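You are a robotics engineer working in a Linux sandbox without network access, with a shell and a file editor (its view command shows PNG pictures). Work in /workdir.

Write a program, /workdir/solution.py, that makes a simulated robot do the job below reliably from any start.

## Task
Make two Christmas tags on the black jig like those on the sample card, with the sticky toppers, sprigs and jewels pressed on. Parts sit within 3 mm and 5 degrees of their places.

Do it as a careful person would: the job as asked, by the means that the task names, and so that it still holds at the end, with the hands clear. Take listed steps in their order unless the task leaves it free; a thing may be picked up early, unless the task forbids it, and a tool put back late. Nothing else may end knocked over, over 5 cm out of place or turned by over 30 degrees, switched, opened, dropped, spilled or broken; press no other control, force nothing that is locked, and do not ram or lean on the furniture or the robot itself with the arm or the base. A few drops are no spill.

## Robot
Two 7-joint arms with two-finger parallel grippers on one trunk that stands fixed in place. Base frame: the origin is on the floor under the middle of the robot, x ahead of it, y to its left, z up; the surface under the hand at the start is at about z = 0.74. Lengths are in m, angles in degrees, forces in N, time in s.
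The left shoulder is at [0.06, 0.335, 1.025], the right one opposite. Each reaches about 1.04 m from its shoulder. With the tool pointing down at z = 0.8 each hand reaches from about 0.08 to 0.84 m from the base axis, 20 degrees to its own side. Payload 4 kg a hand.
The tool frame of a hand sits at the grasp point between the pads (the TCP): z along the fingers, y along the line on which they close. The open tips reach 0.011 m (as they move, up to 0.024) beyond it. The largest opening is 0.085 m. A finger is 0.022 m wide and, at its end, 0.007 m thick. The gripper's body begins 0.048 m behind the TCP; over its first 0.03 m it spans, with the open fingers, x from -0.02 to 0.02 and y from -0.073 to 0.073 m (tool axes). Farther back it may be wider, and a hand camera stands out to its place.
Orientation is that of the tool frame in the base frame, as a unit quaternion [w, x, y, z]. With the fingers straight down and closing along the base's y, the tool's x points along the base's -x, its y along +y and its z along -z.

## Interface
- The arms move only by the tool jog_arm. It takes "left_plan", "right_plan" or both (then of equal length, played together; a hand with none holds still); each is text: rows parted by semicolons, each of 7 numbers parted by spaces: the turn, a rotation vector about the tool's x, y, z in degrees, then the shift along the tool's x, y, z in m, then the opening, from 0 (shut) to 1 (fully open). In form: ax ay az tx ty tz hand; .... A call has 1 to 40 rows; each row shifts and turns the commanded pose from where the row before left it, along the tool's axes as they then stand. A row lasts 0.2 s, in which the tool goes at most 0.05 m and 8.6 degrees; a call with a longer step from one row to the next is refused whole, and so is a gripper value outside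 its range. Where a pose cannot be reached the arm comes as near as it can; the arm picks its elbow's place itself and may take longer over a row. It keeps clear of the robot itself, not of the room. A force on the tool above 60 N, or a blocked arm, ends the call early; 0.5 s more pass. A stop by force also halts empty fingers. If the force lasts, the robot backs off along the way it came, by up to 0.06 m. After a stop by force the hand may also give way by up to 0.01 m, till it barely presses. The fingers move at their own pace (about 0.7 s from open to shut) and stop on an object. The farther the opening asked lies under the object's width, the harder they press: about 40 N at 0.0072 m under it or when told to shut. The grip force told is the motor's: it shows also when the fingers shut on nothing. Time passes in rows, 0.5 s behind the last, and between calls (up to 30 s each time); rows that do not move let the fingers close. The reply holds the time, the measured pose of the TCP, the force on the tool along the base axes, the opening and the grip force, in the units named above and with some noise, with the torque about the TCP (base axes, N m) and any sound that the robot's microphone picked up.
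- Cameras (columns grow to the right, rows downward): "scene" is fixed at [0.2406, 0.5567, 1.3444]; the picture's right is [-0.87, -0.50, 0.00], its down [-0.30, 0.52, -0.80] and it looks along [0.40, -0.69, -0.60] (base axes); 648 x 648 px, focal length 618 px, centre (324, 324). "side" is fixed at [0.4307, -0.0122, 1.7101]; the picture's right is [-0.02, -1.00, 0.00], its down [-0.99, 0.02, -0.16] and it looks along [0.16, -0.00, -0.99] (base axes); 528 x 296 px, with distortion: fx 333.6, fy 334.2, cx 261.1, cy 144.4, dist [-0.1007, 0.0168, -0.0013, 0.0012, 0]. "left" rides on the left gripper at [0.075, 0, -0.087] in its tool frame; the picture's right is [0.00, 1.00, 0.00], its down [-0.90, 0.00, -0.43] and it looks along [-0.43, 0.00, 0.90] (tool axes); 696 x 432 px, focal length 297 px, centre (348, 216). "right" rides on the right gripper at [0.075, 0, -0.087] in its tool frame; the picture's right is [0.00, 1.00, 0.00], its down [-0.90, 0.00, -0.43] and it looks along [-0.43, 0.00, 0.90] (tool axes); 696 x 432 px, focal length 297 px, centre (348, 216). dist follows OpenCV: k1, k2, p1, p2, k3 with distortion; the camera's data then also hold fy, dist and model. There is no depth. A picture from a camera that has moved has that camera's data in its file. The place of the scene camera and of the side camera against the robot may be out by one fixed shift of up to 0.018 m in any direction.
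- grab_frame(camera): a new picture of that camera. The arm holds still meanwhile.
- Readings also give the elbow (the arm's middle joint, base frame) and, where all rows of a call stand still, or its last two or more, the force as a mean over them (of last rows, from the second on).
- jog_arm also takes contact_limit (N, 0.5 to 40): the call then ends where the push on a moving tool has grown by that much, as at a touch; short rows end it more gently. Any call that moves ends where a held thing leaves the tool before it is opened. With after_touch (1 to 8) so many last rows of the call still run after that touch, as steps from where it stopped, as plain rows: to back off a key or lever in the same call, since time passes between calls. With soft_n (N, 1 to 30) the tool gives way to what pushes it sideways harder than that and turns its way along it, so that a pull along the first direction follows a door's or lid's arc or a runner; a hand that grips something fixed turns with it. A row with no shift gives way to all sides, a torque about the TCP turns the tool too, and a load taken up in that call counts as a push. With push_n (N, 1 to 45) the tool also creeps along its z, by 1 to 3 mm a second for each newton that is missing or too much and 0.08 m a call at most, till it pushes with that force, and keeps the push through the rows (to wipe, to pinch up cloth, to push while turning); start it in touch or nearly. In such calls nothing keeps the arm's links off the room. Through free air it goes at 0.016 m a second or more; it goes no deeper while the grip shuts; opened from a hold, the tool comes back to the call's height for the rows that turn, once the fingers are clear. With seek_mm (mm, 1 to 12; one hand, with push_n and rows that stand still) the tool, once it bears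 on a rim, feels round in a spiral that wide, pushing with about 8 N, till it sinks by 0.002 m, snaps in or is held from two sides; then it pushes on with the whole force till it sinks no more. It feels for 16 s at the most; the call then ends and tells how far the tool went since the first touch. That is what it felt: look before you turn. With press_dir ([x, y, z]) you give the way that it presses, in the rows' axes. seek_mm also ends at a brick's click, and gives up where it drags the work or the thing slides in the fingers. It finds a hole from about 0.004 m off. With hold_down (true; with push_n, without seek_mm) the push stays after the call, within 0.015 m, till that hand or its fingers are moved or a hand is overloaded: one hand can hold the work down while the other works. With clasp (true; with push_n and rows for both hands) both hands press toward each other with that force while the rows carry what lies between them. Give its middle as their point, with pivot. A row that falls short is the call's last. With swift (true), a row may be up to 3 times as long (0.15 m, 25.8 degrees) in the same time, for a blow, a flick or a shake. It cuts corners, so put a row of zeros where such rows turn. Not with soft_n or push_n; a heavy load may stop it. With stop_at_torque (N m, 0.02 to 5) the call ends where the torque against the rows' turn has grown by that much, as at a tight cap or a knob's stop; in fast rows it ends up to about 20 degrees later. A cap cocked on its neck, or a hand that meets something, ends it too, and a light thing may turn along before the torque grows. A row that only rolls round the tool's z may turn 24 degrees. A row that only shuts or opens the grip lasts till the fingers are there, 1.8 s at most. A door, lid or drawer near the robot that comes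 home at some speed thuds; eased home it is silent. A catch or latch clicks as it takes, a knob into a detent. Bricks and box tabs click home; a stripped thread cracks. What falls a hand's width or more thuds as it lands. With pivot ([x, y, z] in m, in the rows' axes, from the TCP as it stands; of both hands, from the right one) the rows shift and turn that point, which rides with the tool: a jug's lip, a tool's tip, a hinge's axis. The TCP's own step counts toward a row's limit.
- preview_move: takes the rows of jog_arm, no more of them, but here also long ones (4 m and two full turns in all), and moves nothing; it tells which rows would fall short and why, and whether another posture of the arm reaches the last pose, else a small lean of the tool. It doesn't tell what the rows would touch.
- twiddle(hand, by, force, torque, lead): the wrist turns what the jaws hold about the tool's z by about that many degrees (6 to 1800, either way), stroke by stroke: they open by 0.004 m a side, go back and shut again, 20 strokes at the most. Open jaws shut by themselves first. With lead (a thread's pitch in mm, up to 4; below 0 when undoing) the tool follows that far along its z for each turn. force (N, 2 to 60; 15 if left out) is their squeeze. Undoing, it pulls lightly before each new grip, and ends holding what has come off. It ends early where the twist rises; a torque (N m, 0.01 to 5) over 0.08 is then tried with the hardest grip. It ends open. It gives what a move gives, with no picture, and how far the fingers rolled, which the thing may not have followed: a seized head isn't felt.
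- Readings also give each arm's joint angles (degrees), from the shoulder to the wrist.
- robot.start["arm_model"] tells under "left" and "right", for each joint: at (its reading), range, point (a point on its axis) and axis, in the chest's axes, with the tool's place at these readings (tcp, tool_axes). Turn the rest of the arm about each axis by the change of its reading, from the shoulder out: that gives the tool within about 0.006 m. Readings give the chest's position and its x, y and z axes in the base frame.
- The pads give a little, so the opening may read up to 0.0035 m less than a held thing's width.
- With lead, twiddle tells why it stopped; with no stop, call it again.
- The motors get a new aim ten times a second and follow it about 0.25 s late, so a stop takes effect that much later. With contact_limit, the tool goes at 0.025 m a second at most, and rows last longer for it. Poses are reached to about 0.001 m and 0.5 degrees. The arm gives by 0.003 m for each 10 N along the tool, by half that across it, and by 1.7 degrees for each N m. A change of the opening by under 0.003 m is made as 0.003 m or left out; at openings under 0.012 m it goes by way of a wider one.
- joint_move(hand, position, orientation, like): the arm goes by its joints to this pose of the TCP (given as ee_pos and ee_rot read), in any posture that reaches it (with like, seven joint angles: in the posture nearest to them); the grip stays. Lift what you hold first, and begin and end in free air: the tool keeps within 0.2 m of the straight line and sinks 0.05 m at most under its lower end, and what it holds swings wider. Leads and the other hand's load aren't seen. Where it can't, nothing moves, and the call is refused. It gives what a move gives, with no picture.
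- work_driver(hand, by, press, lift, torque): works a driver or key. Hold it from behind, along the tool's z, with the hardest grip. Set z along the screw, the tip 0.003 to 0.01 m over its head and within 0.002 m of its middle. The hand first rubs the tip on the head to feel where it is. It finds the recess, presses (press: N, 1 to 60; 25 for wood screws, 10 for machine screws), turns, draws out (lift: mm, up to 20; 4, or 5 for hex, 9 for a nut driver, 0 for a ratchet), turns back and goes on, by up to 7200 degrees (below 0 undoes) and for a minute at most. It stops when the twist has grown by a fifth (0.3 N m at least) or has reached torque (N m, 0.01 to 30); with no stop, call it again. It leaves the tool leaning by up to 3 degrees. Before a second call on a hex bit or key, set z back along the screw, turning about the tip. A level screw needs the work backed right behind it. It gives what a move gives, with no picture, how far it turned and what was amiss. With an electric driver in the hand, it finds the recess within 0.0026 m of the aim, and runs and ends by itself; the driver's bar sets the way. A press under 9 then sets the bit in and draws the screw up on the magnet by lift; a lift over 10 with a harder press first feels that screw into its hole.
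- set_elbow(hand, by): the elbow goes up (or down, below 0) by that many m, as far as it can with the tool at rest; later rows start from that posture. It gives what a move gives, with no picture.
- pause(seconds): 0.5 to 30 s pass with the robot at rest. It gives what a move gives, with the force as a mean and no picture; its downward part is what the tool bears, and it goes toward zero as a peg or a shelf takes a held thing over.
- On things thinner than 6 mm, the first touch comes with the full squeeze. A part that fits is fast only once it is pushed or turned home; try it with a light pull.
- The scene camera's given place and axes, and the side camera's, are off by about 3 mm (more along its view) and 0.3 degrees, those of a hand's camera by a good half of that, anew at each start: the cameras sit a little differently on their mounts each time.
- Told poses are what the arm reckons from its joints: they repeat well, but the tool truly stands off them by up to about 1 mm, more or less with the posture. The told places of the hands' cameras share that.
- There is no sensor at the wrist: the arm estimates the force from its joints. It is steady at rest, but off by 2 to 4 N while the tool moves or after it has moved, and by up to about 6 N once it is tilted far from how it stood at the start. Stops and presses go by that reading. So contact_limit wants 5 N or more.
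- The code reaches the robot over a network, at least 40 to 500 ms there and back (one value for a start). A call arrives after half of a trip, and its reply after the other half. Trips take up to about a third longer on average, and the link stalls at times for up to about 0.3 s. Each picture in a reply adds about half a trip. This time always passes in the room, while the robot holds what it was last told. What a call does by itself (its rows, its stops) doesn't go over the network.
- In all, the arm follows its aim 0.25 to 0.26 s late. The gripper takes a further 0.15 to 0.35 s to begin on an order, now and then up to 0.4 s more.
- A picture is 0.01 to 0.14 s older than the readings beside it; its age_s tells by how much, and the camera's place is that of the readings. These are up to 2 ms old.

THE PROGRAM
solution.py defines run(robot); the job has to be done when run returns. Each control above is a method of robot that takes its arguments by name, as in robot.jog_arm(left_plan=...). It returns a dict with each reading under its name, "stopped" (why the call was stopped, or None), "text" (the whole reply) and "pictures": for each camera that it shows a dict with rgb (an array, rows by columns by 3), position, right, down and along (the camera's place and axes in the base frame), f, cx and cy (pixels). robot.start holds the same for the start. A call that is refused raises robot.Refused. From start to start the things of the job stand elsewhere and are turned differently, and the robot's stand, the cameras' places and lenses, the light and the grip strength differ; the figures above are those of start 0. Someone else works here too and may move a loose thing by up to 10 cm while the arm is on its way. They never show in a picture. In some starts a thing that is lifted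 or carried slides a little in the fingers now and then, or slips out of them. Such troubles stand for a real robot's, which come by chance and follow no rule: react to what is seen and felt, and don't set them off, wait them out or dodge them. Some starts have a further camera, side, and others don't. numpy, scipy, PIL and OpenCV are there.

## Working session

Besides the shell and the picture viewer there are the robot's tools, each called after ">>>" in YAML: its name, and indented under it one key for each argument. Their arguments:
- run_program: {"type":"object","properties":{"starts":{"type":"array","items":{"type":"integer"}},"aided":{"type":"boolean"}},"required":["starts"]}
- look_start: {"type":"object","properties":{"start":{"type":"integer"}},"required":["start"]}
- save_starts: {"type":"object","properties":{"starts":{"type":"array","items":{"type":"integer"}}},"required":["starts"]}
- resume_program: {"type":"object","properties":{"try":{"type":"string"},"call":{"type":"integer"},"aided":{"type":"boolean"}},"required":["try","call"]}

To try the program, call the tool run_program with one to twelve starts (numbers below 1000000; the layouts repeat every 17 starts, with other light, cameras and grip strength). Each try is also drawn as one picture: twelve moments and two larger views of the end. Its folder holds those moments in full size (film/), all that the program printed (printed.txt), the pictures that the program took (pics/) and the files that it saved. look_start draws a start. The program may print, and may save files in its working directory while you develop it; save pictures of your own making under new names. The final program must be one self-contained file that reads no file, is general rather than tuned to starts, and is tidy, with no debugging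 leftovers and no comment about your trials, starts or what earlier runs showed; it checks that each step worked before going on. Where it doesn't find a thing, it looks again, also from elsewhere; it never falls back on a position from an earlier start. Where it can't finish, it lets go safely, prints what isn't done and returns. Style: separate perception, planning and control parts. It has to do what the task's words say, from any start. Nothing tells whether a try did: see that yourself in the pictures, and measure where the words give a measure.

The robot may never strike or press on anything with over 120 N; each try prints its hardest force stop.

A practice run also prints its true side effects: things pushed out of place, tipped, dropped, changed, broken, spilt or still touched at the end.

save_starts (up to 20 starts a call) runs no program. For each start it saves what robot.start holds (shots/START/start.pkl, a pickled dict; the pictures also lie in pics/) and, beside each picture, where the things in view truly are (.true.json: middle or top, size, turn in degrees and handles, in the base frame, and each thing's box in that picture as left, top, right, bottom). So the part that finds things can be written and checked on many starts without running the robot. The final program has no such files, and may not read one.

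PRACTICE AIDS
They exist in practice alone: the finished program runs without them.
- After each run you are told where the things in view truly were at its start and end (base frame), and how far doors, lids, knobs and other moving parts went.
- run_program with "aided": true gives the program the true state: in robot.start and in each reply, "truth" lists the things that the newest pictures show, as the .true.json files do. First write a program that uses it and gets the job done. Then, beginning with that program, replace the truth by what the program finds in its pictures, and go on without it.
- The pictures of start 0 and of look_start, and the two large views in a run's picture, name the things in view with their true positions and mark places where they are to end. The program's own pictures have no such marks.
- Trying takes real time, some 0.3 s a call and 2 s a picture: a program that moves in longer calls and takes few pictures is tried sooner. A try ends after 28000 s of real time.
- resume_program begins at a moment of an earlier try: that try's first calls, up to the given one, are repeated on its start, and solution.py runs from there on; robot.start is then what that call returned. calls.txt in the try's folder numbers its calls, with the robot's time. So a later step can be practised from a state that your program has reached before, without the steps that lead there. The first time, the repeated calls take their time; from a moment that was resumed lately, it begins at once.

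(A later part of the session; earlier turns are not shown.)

```bash
cd /workdir && awk '($1>=424 && $1<=440)||($1>=444 && $1<=456)||($1>=459&&$1<=471)' runs/083_start36/log.txt | cut -c1-130; echo; grep -n "press F" runs/083_start43/dev.txt | tail -4 | cut -c1-120
```

```text
424 682.7 left 17 - [24.0, 430.0, -175.0] [0.4218, 0.3805, 1.0007] F [-0.1, -1.0, 0.6] w 0.0851 0.1 
425 684.8 right 1 - [0.0, 0.0, 0.0] [0.4203, -0.3811, 0.9989] F [-2.0, 0.5, 0.5] w 0.0 13.9 
426 687.9 right 12 - [-54.3, 257.5, 178.2] [0.5439, -0.1354, 0.8217] F [-0.8, 0.0, 0.5] w 0.0101 0.1 
428 689.7 right 5 - [-0.2, 0.2, 30.5] [0.5432, -0.1352, 0.7919] F [-0.5, 1.0, 0.5] w 0.0101 0.0 
429 690.8 right 2 G [-0.8, -1.3, 2.8] [0.5443, -0.1368, 0.7893] F [-1.3, 0.7, 0.1] w 0.0101 0.1 
430 691.6 right 1 G [-0.1, 0.4, 0.1] [0.5446, -0.1357, 0.7891] F [-1.2, 1.1, 0.1] w 0.0101 0.1 
431 692.4 right 1 G [0.3, -0.3, -0.0] [0.5443, -0.1369, 0.7891] F [-1.3, 1.0, 0.6] w 0.0101 0.0 
432 693.2 right 1 G [-0.1, 0.4, -0.0] [0.5444, -0.1367, 0.7892] F [-1.2, 0.8, 0.7] w 0.0101 0.1 
433 695.1 right 6 - [1.1, -0.2, 6.5] [0.5435, -0.1363, 0.7846] F [-0.2, 0.5, 4.8] w 0.0112 1.9 
434 696.3 right 3 - [0.3, -0.0, 1.0] [0.5434, -0.1364, 0.7842] F [0.0, 0.4, 5.5] w 0.0112 3.1 
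436 701.4 right 21 - [-1.4, 0.2, -9.5] [0.5445, -0.1367, 0.7906] F [-1.5, 0.2, 0.7] w 0.0101 0.0 
438 703.3 right 5 - [0.8, 0.8, -31.4] [0.5435, -0.1361, 0.8224] F [-0.7, 0.1, -0.6] w 0.0101 0.1 
440 704.6 right 2 - [0.0, 0.0, -3.2] [0.5434, -0.1365, 0.8252] F [-0.4, 0.2, 0.0] w 0.0101 0.1 
445 712.2 right 1 - [0.0, 0.0, 0.0] [0.5594, -0.1265, 0.8251] F [-0.2, -0.9, 0.4] w 0.0 18.6 
446 715.9 right 15 - [-16.0, 41.6, 3.2] [0.6055, -0.1022, 0.8223] F [-0.2, -0.3, -0.1] w 0.0101 0.0 
448 717.7 right 5 - [0.0, -0.3, 30.5] [0.605, -0.1027, 0.7923] F [0.3, 0.0, -0.2] w 0.0101 0.0 
449 718.7 right 2 G [-1.3, -0.8, 3.2] [0.6065, -0.103, 0.7892] F [-0.4, -0.4, 0.4] w 0.0101 0.1 
450 720.6 right 6 - [1.1, -0.2, 6.5] [0.6065, -0.1031, 0.7848] F [-1.2, 0.9, 3.5] w 0.0108 0.8 
451 722.0 right 4 - [0.5, -0.1, 1.7] [0.6064, -0.1032, 0.7842] F [-1.2, 0.7, 5.3] w 0.0112 2.0 
453 726.5 right 18 - [-1.6, 0.2, -10.2] [0.6065, -0.103, 0.7909] F [0.4, 0.2, 0.1] w 0.0101 0.1 
455 728.4 right 5 - [1.3, 0.8, -31.7] [0.6046, -0.1024, 0.8224] F [-1.6, 0.3, 0.8] w 0.0101 0.0 
460 733.6 right 1 - [0.0, 0.0, 0.0] [0.6194, -0.1108, 0.8258] F [-1.6, 0.2, 0.3] w 0.0 18.5 
461 735.0 right 4 - [85.0, 7.6, 3.2] [0.5336, -0.1111, 0.8223] F [-0.8, -0.6, 1.3] w 0.0101 0.0 
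463 736.9 right 5 - [0.6, 0.1, 30.5] [0.5326, -0.1113, 0.7914] F [-2.0, 0.7, 0.5] w 0.0101 0.1 
464 737.9 right 2 G [-1.5, -0.5, 2.3] [0.5342, -0.1115, 0.7894] F [-2.0, 0.7, 0.5] w 0.0101 0.1 
465 739.8 right 6 - [1.1, -0.2, 6.7] [0.5339, -0.1119, 0.7849] F [0.0, 0.7, 3.7] w 0.0104 0.6 
466 741.2 right 4 - [0.5, -0.1, 1.7] [0.5338, -0.1118, 0.7841] F [0.4, 0.8, 5.4] w 0.0112 2.3 
468 746.3 right 21 - [-1.5, 0.3, -10.1] [0.535, -0.1114, 0.7917] F [-0.9, 0.9, 0.1] w 0.0101 0.0 
470 748.2 right 5 - [1.5, 0.5, -31.0] [0.5328, -0.1114, 0.8224] F [-0.1, 0.2, -0.6] w 0.0101 0.1 

159:   press F [-0.8 -0.1  6.4] calls 2 dz -1.5 (543.8 -85.1 785.3 15.3) pitch -0 w 10.9 call 373
166:   press F [0.3 0.2 4.9] calls 1 dz -1.3 (605.8 -52.5 785.5 15.2) pitch -0 w 10.4 call 390
173:   press F [-0.3  0.   5. ] calls 1 dz -1.2 (531.9 -62.3 785.6 15.2) pitch -0 w 10.4 call 406
180:   press F [-0.5  0.9  6.1] calls 1 dz -0.6 (570.1 -66.9 786.8 0.0) pitch -0 w 0.0 call 423
```

```bash
cd /workdir && for r in 027 028 029 030 031 032 033 034 035 036 037 038 040 042 043 044 045 046 047 048 050 051 052 053 055 056 057 058 059 060 061 062 063; do for d in runs/${r}_*; do echo "--- $d"; grep -E "^\(" $d/printed.txt | cut -c1-70 | head -24 | tr '\n' ';' | cut -c1-1100; echo; done; done | grep -v "^$" | awk '/^---/{h=$0;next}{print h; print}'
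```

```text
--- runs/027_start1
('rows', 4) F [ 0.5 -1.4  5.4] clear 1.7 1.7 BOND 10.2;('rows', 9) F [-3.  -2.9 11.5] clear 2.1 2.0 BOND 9.2;('limit', 13) F [-0.8 -0.5  0.8] clear 1.6 1.5 BOND 0.0;('limit', 6) F [0.  0.  0.4] clear 1.4 1.5 BOND 7.7;('rows', 4) F [-0.8 -0.5  5.5] clear 1.7 1.7 BOND 12.7;('rows', 9) F [-3.1 -3.3 12.5] clear 1.4 1.3 BOND 0.0;('limit', 13) F [-0.1 -0.3  0.4] clear 2.1 2.0 BOND 0.0;('limit', 6) F [ 0.1  0.3 -0.1] clear 1.6 1.6 BOND 2.3;('rows', 4) F [-2.3 -1.4  6.3] clear 2.0 2.0 BOND 6.3;('rows', 9) F [-2.4 -3.1 12.7] clear 1.3 1.2 BOND 0.0;('limit', 13) F [-0.7  0.1  0.3] clear 1.9 1.8 -;('limit', 6) F [-0.1  0.4  0.3] clear 1.9 1.9 BOND 1.3;('rows', 4) F [-0.8 -0.6  5.6] clear 1.6 1.6 BOND 1.7;('rows', 9) F [-3.6 -2.3 12.9] clear 1.5 1.6 BOND 0.6;('limit', 13) F [-0.3 -0.6  0.9] clear 1.8 1.7 -;('limit', 6) F [-0.2 -0.3  0.3] clear 1.9 1.9 BOND 2.2;('rows', 4) F [-0.1 -0.9  5.2] clear 2.3 2.4 BOND 15.4;('rows', 9) F [-3.3 -2.  12.7] clear 1.3 1.3 BOND 0.8;('limit', 13) F [-0.5 -0.5  0.2] clear 1.7 1.7 -;('limit', 6) F [-0.6  0.2 -1. ] clear 2.0 2.0 BOND 8.6;
--- runs/028_start1
(9, 0.25) F [-1.4 -1.  12.1] [0.2 0.1 0.2] moved [-0.1  0.2 -0.2] shea;(9, 0.4) F [ 1.7  1.3 10.8] [0.8 0.8 0.5] moved [-0.3 -0.  -0.2] shear;(6, 0.25) F [0.2 0.1 8.1] [0.2 0.3 0.2] moved [-0.   0.1 -0.1] shear [;(4, 0.25) F [-0.6 -0.4  5.7] [0.1 0.1 0.1] moved [ 0.   0.1 -0. ] shea;
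```

```bash
cd /workdir && cat build.sh && wc -l src/*.py && grep -n "CROWN_OPENING\|PRESS_FORCE\|DAB" src/*.py
```

```text
#!/bin/bash
cd /workdir; cat src/[a-h]_*.py > main.py
cp main.py solution.py
if [ -n "$1" ]; then cat "$1" >> solution.py; fi
   115 src/a_head.py
   134 src/b_perception.py
   669 src/c_models.py
   311 src/d_planning.py
   312 src/e_control.py
   600 src/f_job.py
  2141 total
src/d_planning.py:48:CROWN_OPENING = 10.1 * MM  # of the fingers that press on the steep slopes of a jewel
src/d_planning.py:284:        opening, edge = CROWN_OPENING, -shift
src/f_job.py:5:PRESS_FORCE = 5.5
src/f_job.py:6:DAB = 0.65  # a press can shear the glue off again, so a dab with this share of its force follows it
src/f_job.py:493:        arm.bear_down(tcp[2], PRESS_FORCE)
src/f_job.py:494:        if not self.stays_behind(arm, task, pose, touch, DAB):
```

```bash
cd /workdir && cat src/f_job.py
```

```text
# --------------------------------------------------------------------------------------
# The job
# --------------------------------------------------------------------------------------

PRESS_FORCE = 5.5
DAB = 0.65  # a press can shear the glue off again, so a dab with this share of its force follows it
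PEELS = np.radians([(15, 0), (-15, 0), (0, 25), (24, 0), (0, 40), (-24, 0), (0, 60)] * 2)  # rocks and twists
TRIES = 10
BENCH_DEPTH = 0.26  # beyond the jig's middle stand the leaflets
CARRY_HEIGHT = TABLE + 0.036
SEARCH_SPOTS = [(0.04, 0.19), (0.1, 0.27), (-0.04, 0.27), (0.04, 0.08), (-0.08, 0.12), (0.04, -0.05), (0.04, -0.19)]
SAMPLE_TAGS = {RAINBOW_TAG: [0.006, 0.043, CARD_TOP, 0], BURGUNDY_TAG: [0.006, -0.043, CARD_TOP, 0]}
SAMPLE_STATIONS = [(180, 0, 0, 0.09), (0, 0.03, 0, 0.06), (0, 0, 0, 0.09), (180, 0, 0.04, 0.09), (0, 0, 0.04, 0.07),
                   (0, 0, -0.04, 0.07), (180, 0, -0.04, 0.09)]
NUDGES = MM * np.array([(0, 0), (0, 1), (0, -1), (1, 0), (-1, 0), (0, 0), (0, 1.5), (0, -1.5)])
BARE_SPOT = [-0.15, 0, PEDESTAL_TOP]  # over the free bench before the jig
BOARD_MIDDLE = np.array([-0.015, 0.02, 0, 0])  # a bare spot on the left board
BOARD_DRAG = 0.017    # outward, and twice at most
PAST_THE_JIG = 0.062  # a tag whose middle lies this far ahead of the jig's can be taken by its end
CLOSE_STATIONS = [(0.07, np.pi / 2), (0, np.pi / 2), (0, 0)]  # the hand's way out from a part, and its yaw
LEVELS = TABLE + np.array([PEDESTAL_TOP, 11 * MM, 0])
LOOSE_SHAPES = list(dict.fromkeys(part.shape for part in TAGS + sum(TRIMMINGS.values(), [])))


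@dataclass(eq=False)
class Task:
    """One part to put in its place: a tag on its pad, or a trimming on its tag."""
    part: Part
    base: "Task"                # the task of the tag under it; None for a tag
    place: np.ndarray           # in the frame of the tag, or of the jig
    sample: np.ndarray          # where its like lies on the sample card
    pose: np.ndarray = None     # where it lies, once it is in its place
    left_at: np.ndarray = None  # where a hand last had it
    snags: tuple = ()           # spots where the fingers could not go down beside it
    failures: int = 0
    laid: bool = False
    pressed: bool = False

    @property
    def has_footing(self):
        return self.base is None or self.base.laid

    @property
    def settled(self):
        return self.laid and self.has_footing

    @property
    def done(self):
        return self.settled and (self.base is None or self.pressed)

    def __str__(self):
        return self.part.shape.name + (f" on the {self.base}" if self.base else "")


class Job:
    def __init__(self, robot):
        self.robot = robot
        self.arms = {side: Arm(robot, side) for side in (1, -1)}
        self.jig = self.card = None
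        self.tasks = []
        self.board_yaw = {1: 0.0, -1: 0.0}
        self.board_drags = {1: 0, -1: 0}

    def arm(self, side):
        """The arm of this side, with the other one out of its way."""
        self.arms[-side].park()
        return self.arms[side]

    def side_of(self, point):
        return 1 if point[1] > self.jig[1] else -1

    def target(self, task):
        return compose(task.base.pose if task.base else self.jig, task.place)

    # ---- Getting to know the bench ----

    def find_fixture(self, shape, spots):
        """Look down on spots in turn till the shape is seen."""
        for x, y in spots:
            arm = self.arm(1 if y > 0 else -1)
            view = arm.look_from(np.array([x, y, TABLE + 0.22, easy_yaw(arm.side, (x, y))]))
            found = search(shape, view, np.array([x + 0.05, y, TABLE, 0]), 0.22, np.radians(32))
            if found and found[0][1] > SURE:
                return found[0][0]
        raise Trouble(f"the {shape.name} was not found")

    def calibrate(self, arm):
        """Learn the arm's height error by touching a pad, and its camera's place and colour cast
        from views of the jig with the hand turned different ways."""
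        pad = compose(self.jig, [0, arm.side * PAD_OFFSET, PAD_TOP + tip_reach(0), 0])
        arm.travel(pad + [0, 0, 0.025, 0], 0)
        if not arm.feel_down(pad[2] - 0.02, step=4 * MM):
            raise Trouble("the jig was not felt")
        arm.rise_to(arm.pose[2] + 3 * MM)
        if not arm.feel_down(arm.pose[2] - 3 * MM - OVERSHOOT):
            raise Trouble("the jig was not felt")
        arm.set_height(arm.pose[2] - pad[2])

        rows, places, yaws = [], [], []
        for yaw in np.radians([0, 180, 90, 135, 45]):
            view = arm.look_from(self.jig + [0, 0, 0.125, arm.side * yaw])
            pose, _ = track(JIG, view, self.jig, reach=12 * MM, swing=np.radians(3))
            pose = refine(JIG, [view], pose, free_height=True)
            if JIG.quality(view, pose) > SURE:
                rows.append(np.c_[-view.tool[1], np.eye(3)[:, :2]])
                places.append(pose[:3] - TABLE * UP)
                yaws.append(pose[3])
            if len(rows) == 2:
                solution = np.linalg.lstsq(np.vstack(rows), np.concatenate(places), rcond=None)[0]
                arm.mount_error, arm.gains = solution[:3], colour_gains(view, pose)
                self.jig = np.r_[solution[3:], TABLE, np.mean(yaws)]
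                return
        raise Trouble("the jig was not seen clearly")

    def read_sample(self, tag):
        """Add the tasks for one tag, with the places that its trimmings have on the sample."""
        kinds = TRIMMINGS[tag.shape]
        guess = compose(self.card, SAMPLE_TAGS[tag.shape])
        arm, views = self.arm(self.side_of(guess)), []
        for yaw, dx, dy, z in SAMPLE_STATIONS:
            views.append(arm.look_from(np.r_[guess[:2] + [dx, dy], TABLE + z, np.radians(yaw)]))
            found = len(views) > 2 and read_trimmings(tag.shape, [part.shape for part in kinds], views, guess)
            if found:
                sample, poses = found
                base = Task(tag, None, np.array([0, arm.side * PAD_OFFSET, PAD_TOP, 0]), sample)
                self.tasks.append(base)
                self.tasks += [Task(part, base, relative(sample, pose), pose) for part, pose in zip(kinds, poses)]
                return
        raise Trouble(f"the sample of the {tag.shape.name} could not be read")

    def prepare(self):
        for arm in self.arms.values():
            arm.unfold()
        self.jig = self.find_fixture(JIG, [(0.55, -0.02), (0.5, 0.15), (0.5, -0.2), (0.65, 0.1), (0.4, -0.05)])
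        spots = self.jig[:2] + [(0.08, 0), (0.08, 0.08), (0.08, -0.08), (0, 0.2), (0, -0.2)]
        self.card = self.find_fixture(SAMPLE_CARD, spots)
        for tag in TAGS:
            self.calibrate(self.arm(self.side_of(compose(self.card, SAMPLE_TAGS[tag.shape]))))
            self.read_sample(tag)

    # ---- Finding a loose part ----

    def settled_things(self):
        """Shapes and poses of the sample's parts and of those in their places."""
        return ([(task.part.shape, task.sample) for task in self.tasks]
                + [(task.part.shape, task.pose) for task in self.tasks if task.settled])

    def may_be_loose(self, shape, view, pose):
        """Whether a sighting is on the bench and not of a settled thing of this shape."""
        return relative(self.jig, pose)[0] < BENCH_DEPTH and all(
            apart(along_sight(view, shape, pose, place[2]), place) > 6 * MM
            for other, place in self.settled_things() if other.name == shape.name)

    def is_clear(self, pose):
        """Whether a pose lies outside all settled trimmings."""
        trimmings = [(other, place) for other, place in self.settled_things()
                     if not other.is_large and pose[2] < place[2] + 3 * MM]
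        return bool(np.all(np.linalg.norm(footprints(trimmings) - pose[:2], axis=1) >= 2 * MM))

    def is_on_jig(self, pose):
        return JIG.spans(self.jig, pose)

    def is_raised(self, pose):
        """Whether a part at pose is on a pedestal."""
        return not self.is_on_jig(pose) and pose[2] > LEVELS[:2].mean()

    def stations(self, task, side):
        """Hand poses to look for a part from, each with the radius to search."""
        if task.left_at is not None:
            for yaw in (0, np.pi / 2):
                yield np.r_[task.left_at[:2], TABLE + 0.11, yaw], 0.08
        for x, y in SEARCH_SPOTS:
            yield np.r_[compose(self.jig, [x, side * y, 0, 0])[:2], TABLE + 0.15, np.pi / 2], 0.2

    def sightings(self, task):
        """Yield (arm, view, pose) wherever the part seems to lie, looking from more and more
        places: first for one on its pedestal, then for one that fell."""
        side, front, tried = self.side_of(self.target(task)), task.part.shape, []
        passes = [(front, LEVELS[:1], np.radians(24), SURE), (front, LEVELS, np.pi, LIKELY)]
        if front.back and task.failures:
            passes.append((front.back, LEVELS, np.pi, SURE))
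        for spot, radius in self.stations(task, side):
            arm = self.arm(side if abs(spot[1] - self.jig[1]) < 0.06 else self.side_of(spot))
            view = arm.look_from(spot * [1, 1, 1, arm.side])
            for shape, levels, yaw_range, enough in passes:
                found = [item for z in levels
                         for item in search(shape, view, np.r_[spot[:2], z, self.board_yaw[side]], radius, yaw_range, 8)
                         if item[1] > enough and self.may_be_loose(shape, view, item[0])]
                for pose, _ in sorted(found, key=lambda item: -item[1])[:2]:
                    if all(apart(along_sight(view, shape, pose, place[2]), place) > 8 * MM for place in tried):
                        tried.append(pose)
                        yield arm, view, pose

    def neighbours(self, view, shape, pose):
        """Shapes and poses of the parts on pedestals round a shape at pose."""
        middle = np.r_[pose[:2], LEVELS[0], self.board_yaw[self.side_of(pose)]]
        return [(other, place) for other in LOOSE_SHAPES for place, quality in search(other, view, middle, 0.09)
                if quality > SURE and self.is_raised(place) and self.may_be_loose(other, view, place)
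                and apart(along_sight(view, other, place, pose[2]), pose) > shape.radius / 2 + 6 * MM]

    def find_board(self, side):
        spots = [compose(self.jig, [x, side * y, 0, 0])[:2] for x, y in ((0.02, 0.19), (-0.04, 0.25), (0.08, 0.25))]
        return self.find_fixture(BOARDS[side], spots)

    def obstacles(self, task):
        """Points that cover the jig's pins and the other trimmings that are in their places."""
        laid = [(other.part.shape, other.pose) for other in self.tasks
                if other.base and other.settled and other is not task]
        return footprints([(JIG, self.jig), *laid], TABLE + PAD_TOP + 1 * MM)

    def first_in_reach(self, arm, plans, ends):
        """The first of plans with which the arm can go down to the part at all of ends(plan), or None."""
        refused = []
        for plan in plans:
            tcps = [compose(end, plan.grip.pose) for end in ends(plan)]
            yaws = np.array([plan.grip.pitch] + [tcp[3] for tcp in tcps])
            if any(np.abs(wrap(yaws - other)).max() < np.radians(10) for other in refused):
                continue
            if arm.can_reach([(tcp + [0, 0, z, 0], plan.grip.pitch) for tcp in tcps for z in (0.02, 0, 0.02)]):
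                return plan
            refused.append(yaws)
            if len(refused) > 12:
                break
        return None

    def plan(self, arm, task, source, things):
        """The best transfer that the arm can make past things that stand round the part, or None."""
        target, fixed = self.target(task), self.obstacles(task)
        near_source = np.vstack([fixed, footprints(things, source[2] + 1.5 * MM), *task.snags])
        plans = plan_transfers(task.part, arm.side, source, target, near_source, fixed, self.is_raised(source))
        return self.first_in_reach(arm, plans, lambda plan: (source + [0, 0, 0, plan.spin], target))

    def approach(self, arm, task, view, guess):
        """Hover over a part that seems to lie on its pedestal and look again. Returns its pose and a plan, or None."""
        shape = task.part.shape
        plan = self.plan(arm, task, guess, self.neighbours(view, shape, guess))
        if plan is None:
            return None
        sightings = []
        for go_there in (self.stand_aside, self.hover):
            go_there(arm, plan, guess)
            close = arm.look()
            found = search(shape, close, guess, 10 * MM, np.radians(8), 1)
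            if not found or found[0][1] < LIKELY:
                return None
            sightings.append((close, found[0][0]))
        pose, views = triangulate(shape, sightings), [seen for seen, _ in sightings]
        qualities = [shape.quality(seen, pose) for seen in views]
        if (max(qualities) < SURE or min(qualities) < LIKELY or abs(pose[2] - LEVELS[0]) > 5 * MM
                or not shape.shows_this_side(views, pose)):
            return None
        return refine(shape, [close], along_sight(close, shape, pose, LEVELS[0]), 0.4 * MM), plan

    def identify(self, task, views, guess):
        """The task's part as it lies near guess, face up or down, and its pose with its tilts; or None."""
        for part in [task.part] + ([task.part.face_down()] if task.base else []):
            shape = part.shape
            pose = locate(shape, views, np.r_[guess[:2], LEVELS[1], 0],
                          lambda pose: self.may_be_loose(shape, views[0], pose[:4]) and self.is_clear(pose))
            if (pose is not None and np.median([shape.quality(view, pose) for view in views]) > SURE
                    and shape.shows_this_side(views, pose)):
                return part, pose
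        return None

    def examine(self, arm, task, guess):
        """Look from all sides at a part that may have fallen. Returns its pose and a plan, or None."""
        views = [arm.look_from(np.r_[guess[0], guess[1] + arm.side * out, TABLE + 0.075, arm.side * yaw])
                 for out, yaw in CLOSE_STATIONS]
        found = self.identify(task, views, guess)
        if found is None:
            return None
        part, pose = found
        board = self.find_board(arm.side)
        things = [(JIG, self.jig), (SAMPLE_CARD, self.card), (BOARDS[arm.side], board),
                  *self.settled_things(), *self.neighbours(views[0], part.shape, pose[:4])]
        pose = grounded(part.shape, pose, terrain(things))
        plan = self.plan_fallen(self.arm(arm.side), task, part, pose, board, things)
        return plan and (pose[:4], plan)

    def plan_fallen(self, arm, task, part, pose, board, things):
        """A transfer for a part that lies well. Else a rescue: of a trimming to the bare spot, and
        of a tag to its block, as its edges are too thin for a good grip on flat ground."""
        if is_level(pose) and part is task.part and (task.base or self.is_raised(pose) or self.is_on_jig(pose)):
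< truncated lines 284-296 >
...nd np.hypot(*plan.grip.pose[:2]) < part.shape.radius / 2 + 2 * MM
        return plan

    def plan_drag(self, side, shape, pose, board, things):
        """Make room round a fallen tag: draw the board aside where the tag leans in the gap, else
        draw the tag off the jig's far end or onto the bare bench. None where none of that would help."""
        foot, (x, y) = spread(pose, shape.foot), relative(self.jig, pose)[:2]
        if BOARDS[side].spans(board, pose) or not JIG.spans(self.jig, foot, margin=0.03):
            return None
        if not is_level(pose) and BOARDS[side].spans(board, foot, margin=10 * MM) and self.board_drags[side] < 2:
            self.board_drags[side] += 1
            shape, pose = BOARDS[side], compose(board, BOARD_MIDDLE * [1, side, 1, 1])
            shifts = [(0, side * BOARD_DRAG)]
        elif BOARDS[side].spans(board, foot, margin=-3 * MM):
            return None
        elif not is_level(pose) and 0 < x < PAST_THE_JIG - 10 * MM:  # a guide pin bars the other way
            shifts = [(PAST_THE_JIG - x, 0)]
        else:
            shifts = [(BARE_SPOT[0] - x, 0), (0, -0.3 * y)]
        touch = plan_press(shape, side, pose[:4], footprints(things, pose[2] + shape.height))
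        legs = [np.r_[turn(self.jig[3]) @ [*shift, 0], 0] for shift in shifts]
        return touch and Drag(touch, 0, start=pose[:4], legs=legs)

    def stand_aside(self, arm, plan, pose):
        """Go to where the part is seen from another angle than from right over it."""
        tcp = compose(np.r_[pose[:2], LEVELS[0] + 0.042, pose[3] + plan.spin], plan.grip.pose)
        ways = [compose(tcp, [0, dy, 0, 0]) for dy in (-0.055, 0.055)]
        arm.travel(min(ways, key=lambda way: apart(way, SHOULDER * [1, arm.side, 1])), MAX_OPENING)

    def hover(self, arm, plan, pose):
        """Bring the opened fingers over a part, clear of anything on a pedestal."""
        tcp = compose(np.r_[pose[:2], LEVELS[0] + 0.02 + plan.grip.depth, pose[3] + plan.spin], plan.grip.pose)
        arm.opening = min(plan.grip.width + 2 * plan.gap, MAX_OPENING)
        if apart(tcp, arm.pose) > 5 * MM or abs(wrap(tcp[3] - arm.pose[3])) > np.radians(10):
            arm.move(*arm.route(tcp, plan.grip.pitch, tcp[2] + 0.02))
        else:
            arm.move((tcp, plan.grip.pitch))

    # ---- Handling a part ----

    def find(self, task):
        """An arm that has seen the part from close by, the part's pose, and a plan for it."""
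        for arm, view, guess in self.sightings(task):
            undisturbed = task.left_at is None and self.is_raised(guess)
            found = (undisturbed and self.approach(arm, task, view, guess)) or self.examine(arm, task, guess)
            if found:
                return arm, *found
        task.failures += 2
        raise Trouble("it was not found within reach")

    def seize(self, arm, task, pose, plan):
        """Grip the part that lies at pose. The plan's grip becomes the grip as it came to be."""
        grip, rescue = plan.grip, isinstance(plan, Rescue)
        raised = self.is_raised(pose) and not rescue
        if raised and task.part.shape.symmetry == 1 and task.left_at is None:
            self.board_yaw[arm.side] = pose[3]
        self.hover(arm, plan, pose)
        task.left_at = pose = pose + [0, 0, 0, plan.spin]
        tcp = compose(pose, grip.pose)
        clear = max(pose[2] + task.part.shape.height, TABLE + PAD_TOP) + (10 if rescue else 5) * MM
        arm.feel_down(clear + tip_drop(grip.width, grip.pitch), step=4 * MM)
        arm.settle(np.r_[tcp[:2], arm.pose[2], tcp[3]], 0.6 * MM)
        if raised:
            stopped = arm.feel_down(tcp[2], step=2 * MM)
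            excess = (arm.pose[2] - tcp[2]) * stopped
        else:
            stopped = arm.feel_down(tcp[2] - OVERSHOOT)
            excess = arm.tip_height - pose[2] - rescue * grip.clearance
            if stopped and excess > -2.5 * MM and not rescue:
                pose[2], tcp[2] = pose[2] + excess, tcp[2] + excess
        task.snags += (finger_middles(arm.pose, arm.width),)
        if excess > 2.2 * MM:
            raise Trouble("the fingers met something on the way down")
        if raised or (task.base and not rescue):
            arm.settle(tcp, 0.5 * MM)
        if not arm.grasp(grip.width, 6 * MM * rescue):
            raise Trouble("the fingers did not close on it")
        task.snags, grip.pose = (), relative(pose, arm.pose)
        if task.base and self.is_on_jig(pose) and pose[2] > TABLE + PAD_TOP:
            arm.wiggle()

    def sight_in_hand(self, arm, task, grip):
        """The grip as it is seen to be now; as it was made, if the part can't be made out.
        Notes where the tag under the part lies."""
        view, gripped = arm.look(), compose(arm.pose, inverse(grip.pose))
        if task.base:
            self.sight_tag(task.base, view)
        floor = min(self.target(task)[2], gripped[2])
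        pose, quality = track_held(task.part.shape.in_hand, view, gripped, arm.pose[3], floor)
        return Grip(relative(pose, arm.pose), grip.pitch, grip.width) if quality > LIKELY else grip

    def lay(self, arm, task, plan):
        """Carry the held part to its place, line it up by sight and lower it till it touches."""
        stand_off = plan.grip.depth if task.base else 0  # beside a pad there is room for the fingertips
        above = compose(compose(self.target(task), plan.offset), plan.grip.pose) + [0, 0, stand_off + 11 * MM, 0]
        carry = CARRY_HEIGHT + plan.grip.depth + plan.grip.pose[2]
        arm.move(*arm.route(above, plan.grip.pitch, carry), step=0.02)
        grip = self.sight_in_hand(arm, task, plan.grip)
        for nudge in NUDGES:
            offset = plan.offset + np.r_[turn(grip.pose[3]) @ [*nudge, 0], 0]
            tcp = compose(compose(self.target(task), offset), grip.pose) + [0, 0, stand_off, 0]
            arm.settle(tcp + [0, 0, 8.5 * MM, 0])
            if task.base and not arm.feel_down(tcp[2] + 3 * MM, step=2 * MM):
                arm.settle(np.r_[tcp[:2], arm.pose[2], tcp[3]])
            arm.feel_down(tcp[2] - OVERSHOOT)
            grip = self.sight_in_hand(arm, task, plan.grip)
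            error = relative(compose(self.target(task), offset), compose(arm.pose, inverse(grip.pose)))
            if error[2] < stand_off + 2 * MM:
                if task.base and misfit(error) > 0.6:
                    tcp = compose(compose(self.target(task), offset), grip.pose)
                    arm.settle(np.r_[tcp[:2], arm.pose[2], tcp[3]])
                return
            arm.rise_to(tcp[2] + 8.5 * MM)
        raise Trouble("it would not go down in its place")

    def unsettle(self, tag):
        """Note that the trimmings on this tag may be knocked loose and want pressing again."""
        for task in self.tasks:
            if task.base is tag:
                task.pressed = False

    def set_straight(self, arm, task, plan):
        """Put a fallen part that is held down on its spot. To turn it over, it changes hands."""
        arm.rest_place, task.left_at = (compose(plan.spot, plan.grip.pose), plan.grip.pitch), plan.spot
        if plan.turn_over:
            giver, arm = arm, self.arms[-arm.side]
            arm.take_over(giver, *cross_grip(task.part.shape.back, plan.grip), plan.spot[:3])
        arm.put_down()

    def drag(self, arm, plan):
        self.hover(arm, plan, plan.start)
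        arm.feel_down(compose(plan.start, plan.grip.pose)[2] - OVERSHOOT, step=2 * MM)
        arm.bear_down(arm.pose[2], 4)
        for leg in plan.legs:
            if arm.shift(leg, 4 * MM, force=15):
                break
        arm.ease_off(0.01)

    def put_on(self, task):
        arm, pose, plan = self.find(task)
        self.unsettle(task.base or task)
        if isinstance(plan, Drag):
            task.left_at, task.snags = pose + sum(plan.legs), ()
            self.drag(arm, plan)
            raise Trouble("room had to be made round it first")
        self.seize(arm, task, pose, plan)
        if isinstance(plan, Rescue):
            self.set_straight(arm, task, plan)
            raise Trouble("it had to be set straight first")
        self.lay(arm, task, plan)
        arm.release()
        task.left_at = arm.pose

    def stays_behind(self, arm, task, pose, touch, dab=0.0):
        """Lift the fingers off a part that they bear on. Returns whether it is still where it lay."""
        shape, loaded = task.part.shape, arm.look()
        arm.ease_off(4.5 * MM, dab)
        if came_along(shape, pose, (task.base.part.shape, task.base.pose), loaded, arm.look()):
            return False
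        arm.move((overlook(pose, touch), touch.pitch), step=0.01)
        return track(shape, arm.look(), pose)[1] > LIKELY

    def peel_off(self, arm, task, pose, touch):
        """Free the fingers from a part that they have lifted: put it back, then rock or twist them on its top."""
        shape, tcp = task.part.shape, compose(pose, touch.pose)
        top = tcp + [0, 0, shape.height - touch.clearance, 0]
        if arm.width > touch.width + 1 * MM:
            arm.move((tcp, touch.pitch), step=4 * MM)
            arm.set_opening(arm.width + 2 * RELEASE_GAP)
        for rock, twist in PEELS:
            arm.move((top + [0, 0, 1.5 * MM, 0], touch.pitch), step=4 * MM)
            arm.set_opening(0)
            arm.bear_down(top[2], 9)
            if rock:
                arm.rock(rock, min(shape.radius / 2, FINGER_HALF_WIDTH))
            else:
                arm.twist(twist, pose)
            if self.stays_behind(arm, task, pose, touch):
                return

    def press_on(self, task):
        """Press a laid trimming onto its tag from above, and see to it that it stays behind."""
        shape, arm = task.part.shape, self.arm(self.side_of(task.base.pose))
        touch = plan_press(shape, arm.side, task.pose, self.obstacles(task))
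        if touch is None:
            raise Trouble("it is out of reach")
        above = overlook(task.pose, touch)
        arm.rise_to(above[2])
        arm.set_opening(0)  # a narrow opening comes out truest from shut
        arm.opening = touch.width
        arm.move(*arm.route(above, touch.pitch, above[2]))
        pose, quality = track(shape, arm.look(), task.pose)
        if quality < LIKELY:
            raise Trouble("it is not seen where it was laid")
        tcp = compose(pose, touch.pose)
        arm.move((tcp + [0, 0, 4.5 * MM, 0], touch.pitch), step=0.01)
        arm.settle(tcp + [0, 0, 2.5 * MM, 0], 0.5 * MM)
        arm.bear_down(tcp[2], PRESS_FORCE)
        if not self.stays_behind(arm, task, pose, touch, DAB):
            self.unsettle(task.base)
            self.peel_off(arm, task, pose, touch)
            raise Trouble("it clung to the fingers")

    # ---- Checking ----

    def place_views(self, task):
        """Yield views of a task's place from different sides."""
        tag = task.base or task
        middle, arm = (self.target(tag) + self.target(task)) / 2, self.arm(self.side_of(self.target(tag)))
        for dy, yaw in ((0, 0), (0, np.pi / 2), (0.03, 0), (0, np.pi)):
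            yield arm.look_from(np.r_[middle[:2] + [0.03 * np.cos(yaw), dy], TABLE + 0.085, arm.side * yaw])

    def sight_tag(self, tag, view):
        """Whether a tag is seen lying flat between its pins. If so, notes where it lies."""
        shape, target = tag.part.shape, self.target(tag)
        pose, quality = track(shape, view, target, reach=3 * MM, swing=np.radians(3))
        free = refine(shape, [view], pose, 0.4 * MM, free_height=True)
        seated = quality > SURE and free[2] < target[2] + 1.9 * MM and misfit(relative(target, pose)) < 0.7
        if seated:
            tag.pose = pose
        return seated

    def inspect(self, task):
        """Look whether the part and its tag are in their places, and note it."""
        tag, errors, tag_seen = task.base or task, [], False
        for view in self.place_views(task):
            if not self.sight_tag(tag, view):
                continue
            tag_seen = True
            if task is tag:
                break
            pose, quality = track(task.part.shape, view, self.target(task))
            if quality > SURE:
                errors.append(relative(self.target(task), pose))
                if len(errors) > 1 or misfit(errors[0]) < 0.5:
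                    break
        tag.laid = tag_seen
        if not tag_seen:
            tag.pose = None
        elif task.base:
            error = np.mean(errors, axis=0) if errors else None
            task.laid = bool(errors) and misfit(error) < (0.7 if task.failures < 3 and not task.laid else 0.85)
            task.pose = compose(self.target(task), error) if task.laid else None
        return tag.laid and task.laid

    # ---- The whole ----

    def advance(self, task):
        """Take a task one step on, and check that step: lay the part, or else press it on."""
        if task.failures and self.inspect(task) and task.done:
            return
        if not task.has_footing:
            raise Trouble("its tag is not on the pins")
        if task.laid:
            self.press_on(task)
            task.pressed = True
        else:
            self.put_on(task)
        if not self.inspect(task):
            raise Trouble("it is not in its place")

    def let_go(self, task):
        """Put back what a hand still holds, and lift the hands clear."""
        for arm in self.arms.values():
            if arm.held_width is not None:
                with suppress(Trouble, self.robot.Refused):
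                    if arm.holding():
                        arm.put_down()
                task.left_at = arm.pose
                arm.release()
            with suppress(Trouble):
                arm.rise_to(arm.CLEAR_HEIGHT)

    def next_task(self):
        """Lay the parts in the leaflet's order, then press them on, tag by tag and the jewels first."""
        waiting = [task for task in self.tasks if task.has_footing and not task.done and task.failures < TRIES]
        to_lay = sorted((task for task in waiting if not task.laid), key=lambda task: task.part.step)
        return next(iter(to_lay + waiting[::-1]), None)

    def work(self):
        self.prepare()
        for task in iter(self.next_task, None):
            try:
                self.advance(task)
            except (Trouble, self.robot.Refused) as trouble:
                print(f"{task}: {trouble}")
                task.failures += 1
                self.let_go(task)
        for arm in self.arms.values():
            arm.park()

    def run(self):
        try:
            self.work()
        except (Trouble, self.robot.Refused) as trouble:
            print(f"Stopped: {trouble}")
        missing = [str(task) for task in self.tasks if not task.done]
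        if sum(task.base is None for task in self.tasks) < len(TAGS):
            print("Not done: both tags")
        else:
            print("Not done: " + ", ".join(missing) if missing else "Both tags are made.")


def run(robot):
    Job(robot).run()
```

```bash
cd /workdir && sed -n 1,75p src/d_planning.py && sed -n 262,311p src/d_planning.py
```

```text
# --------------------------------------------------------------------------------------
# Planning
# --------------------------------------------------------------------------------------

@dataclass(frozen=True)
class Part:
    """A kind of part and how it may be handled."""
    shape: Shape
    step: int     # the leaflet's step in which it is put on
    holds: tuple  # (yaw of the hand, middle of the contact along the pad, allowed shifts of the pad)
    wall: float   # height of the sides that the pads can bear on
    clearance: float = 1.1 * MM  # of the fingertips over its underside, to keep them off the glue

    def face_down(self):
        mirrored = tuple((np.pi - yaw, middle, shifts) for yaw, middle, shifts in self.holds)
        return Part(self.shape.back, self.step, mirrored, self.shape.height)


def holds(*rows):
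    """Holds in degrees and mm, each also with the hand turned half round."""
    return tuple((np.radians(yaw + half), sign * middle * MM, tuple(MM * np.array(shifts)))
                 for yaw, middle, shifts in rows for half, sign in ((0, 1), (180, -1)))


TAG_HOLDS = holds((0, 0, (0, -12, 12, -24, 24)))
TOPPER_HOLDS = holds((0, 10, (0,)))
SPRIG_SHIFTS = (0, -2, 2, -4, 4, -6, 6)
JEWEL_HOLDS = holds(*((yaw, 0, SPRIG_SHIFTS) for yaw in range(-90, 90, 9)))

TAGS = [Part(shape, 2, TAG_HOLDS, 2 * MM, -6 * MM) for shape in (BURGUNDY_TAG, RAINBOW_TAG)]

# What goes on each tag, in an order that leaves room for the fingers.
TRIMMINGS = {
    RAINBOW_TAG: [Part(BERRY_SPRIG, 3, holds((90, -2, (0,)), (0, 0, SPRIG_SHIFTS)), 3.8 * MM),
                  Part(FIR_SPRIG, 3, holds((0, 0, SPRIG_SHIFTS)), 3.8 * MM),
                  Part(WHITE_TOPPER, 3, TOPPER_HOLDS, 4.2 * MM),
                  Part(SILVER_JEWEL, 4, JEWEL_HOLDS, Jewel.WALL)],
    BURGUNDY_TAG: [Part(GOLD_TOPPER, 3, TOPPER_HOLDS, 4.2 * MM),
                   *3 * [Part(GOLD_JEWEL, 4, JEWEL_HOLDS, Jewel.WALL)]],
}

APPROACH_GAP = 3.5 * MM
RELEASE_GAP = 1.8 * MM
DODGE = 0.7 * MM
LEAST_OVERLAP = 1.9 * MM   # of a pad and the side that it bears on
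PEDESTAL_ROOM = 6 * MM     # for the fingertips under the edge of a part on its pedestal
REACH_MARGIN = MM * np.array([4, 0, 20, 0])
CROWN_OPENING = 10.1 * MM  # of the fingers that press on the steep slopes of a jewel
PITCHES = np.radians([0, *(sign * size for size in (3, 6, 9, 12, 15, 18, 21, 24) for sign in (1, -1))])
RESCUE_PITCHES = np.radians([0, 14, -14, 25, -25, 40, -40])
SLACKS = MM * np.array([2.5, 1.4, 0.5])  # between the fingers and what lies round a fallen part


@dataclass
class Grip:
    """How a thing is held: the TCP's pose in the thing's frame, the hand's pitch, and the width held."""
    pose: np.ndarray
    pitch: float
    width: float

    @property
    def clearance(self):
        """The height of the fingertips' lowest corner over the thing's underside."""
        return self.pose[2] - tip_drop(self.width, self.pitch)

    @property
    def depth(self):
        """How far the fingertips stand out under the thing."""
        return max(-self.clearance, 0)


@dataclass
class Transfer:
    """A way to take a part and to lay it."""
    grip: Grip
                if reaches(side, (pose, spot), grip):
                    near_snags = np.linalg.norm(finger_middles(tcp, width)[:, None] - snags, axis=-1) / (7 * MM)
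                    cost += (15 * abs(pitch) + 5 * abs(share) - 3 * slack / MM + awkwardness(side, tcp)
                             + 4 * np.exp(-near_snags ** 2).sum())
                    plans.append((cost, Rescue(grip, 1 * MM + slack, spot=spot)))
                break
    return [plan for _, plan in sorted(plans, key=lambda item: item[0])]


def cross_grip(shape, grip):
    """Where a second hand can take a held thing crosswise: the middle of its upper side in the
    first hand's tool frame, and its width there."""
    outline = shape.outline @ turn(grip.pose[3])[:2, :2]
    across = outline[np.abs(outline[:, 1]) < 6 * MM, 0]
    middle = turn(grip.pose[3]) @ [(across.max() + across.min()) / 2, 0, shape.height]
    return (middle - grip.pose[:3]) @ tool_axes(grip.pose[3], grip.pitch), np.ptp(across)


def make_touch(shape, yaw, shift, pitch):
    """How the fingertips bear on a laid part: shut on a flat top, or astride a jewel's crown,
    which clings to them less."""
    if isinstance(shape, Jewel):
        opening, edge = CROWN_OPENING, -shift
        height = np.interp(opening / 2, *shape.profile[:0:-1].T)
    else:
        opening, edge, height = 0, np.sign(pitch) * FINGER_HALF_WIDTH, shape.height
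    tcp = height * UP - tool_axes(yaw, pitch) @ [edge, 0, tip_reach(opening)]
    return Grip(np.r_[tcp, yaw], pitch, opening)


def overlook(pose, touch):
    """The pose from which the hand sees, past its fingers, a part that it touches at pose."""
    return compose(compose(pose, touch.pose), [0.018 * (touch.pitch < 0), 0, 0.035, 0])


def plan_press(shape, side, pose, obstacles):
    """The best way for an arm to press on a part that lies at pose among obstacles, or None."""
    obstacles = obstacles[np.linalg.norm(obstacles - pose[:2], axis=1) < 0.04]
    options = []
    for yaw, shift in itertools.product(np.radians(range(0, 360, 15)), MM * np.array([0, -2.5, 2.5, -5, 5])):
        touches = (make_touch(shape, yaw, shift, pitch) for pitch in PITCHES)
        touch = next((touch for touch in touches if reaches(side, [pose], touch)), None)
        if touch:
            tcp = compose(pose, touch.pose)
            overhang = max(2 * FINGER_HALF_WIDTH + 8 * MM - np.ptp(shape.outline @ turn(yaw)[:2, 0]), 0)
            options.append((30 * abs(touch.pitch) + (0.5 * abs(shift) + overhang) / MM + awkwardness(side, tcp)
                            + crowding(tcp, touch, 0, obstacles), touch))
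    return min(options, key=lambda option: option[0], default=(0, None))[1]
```

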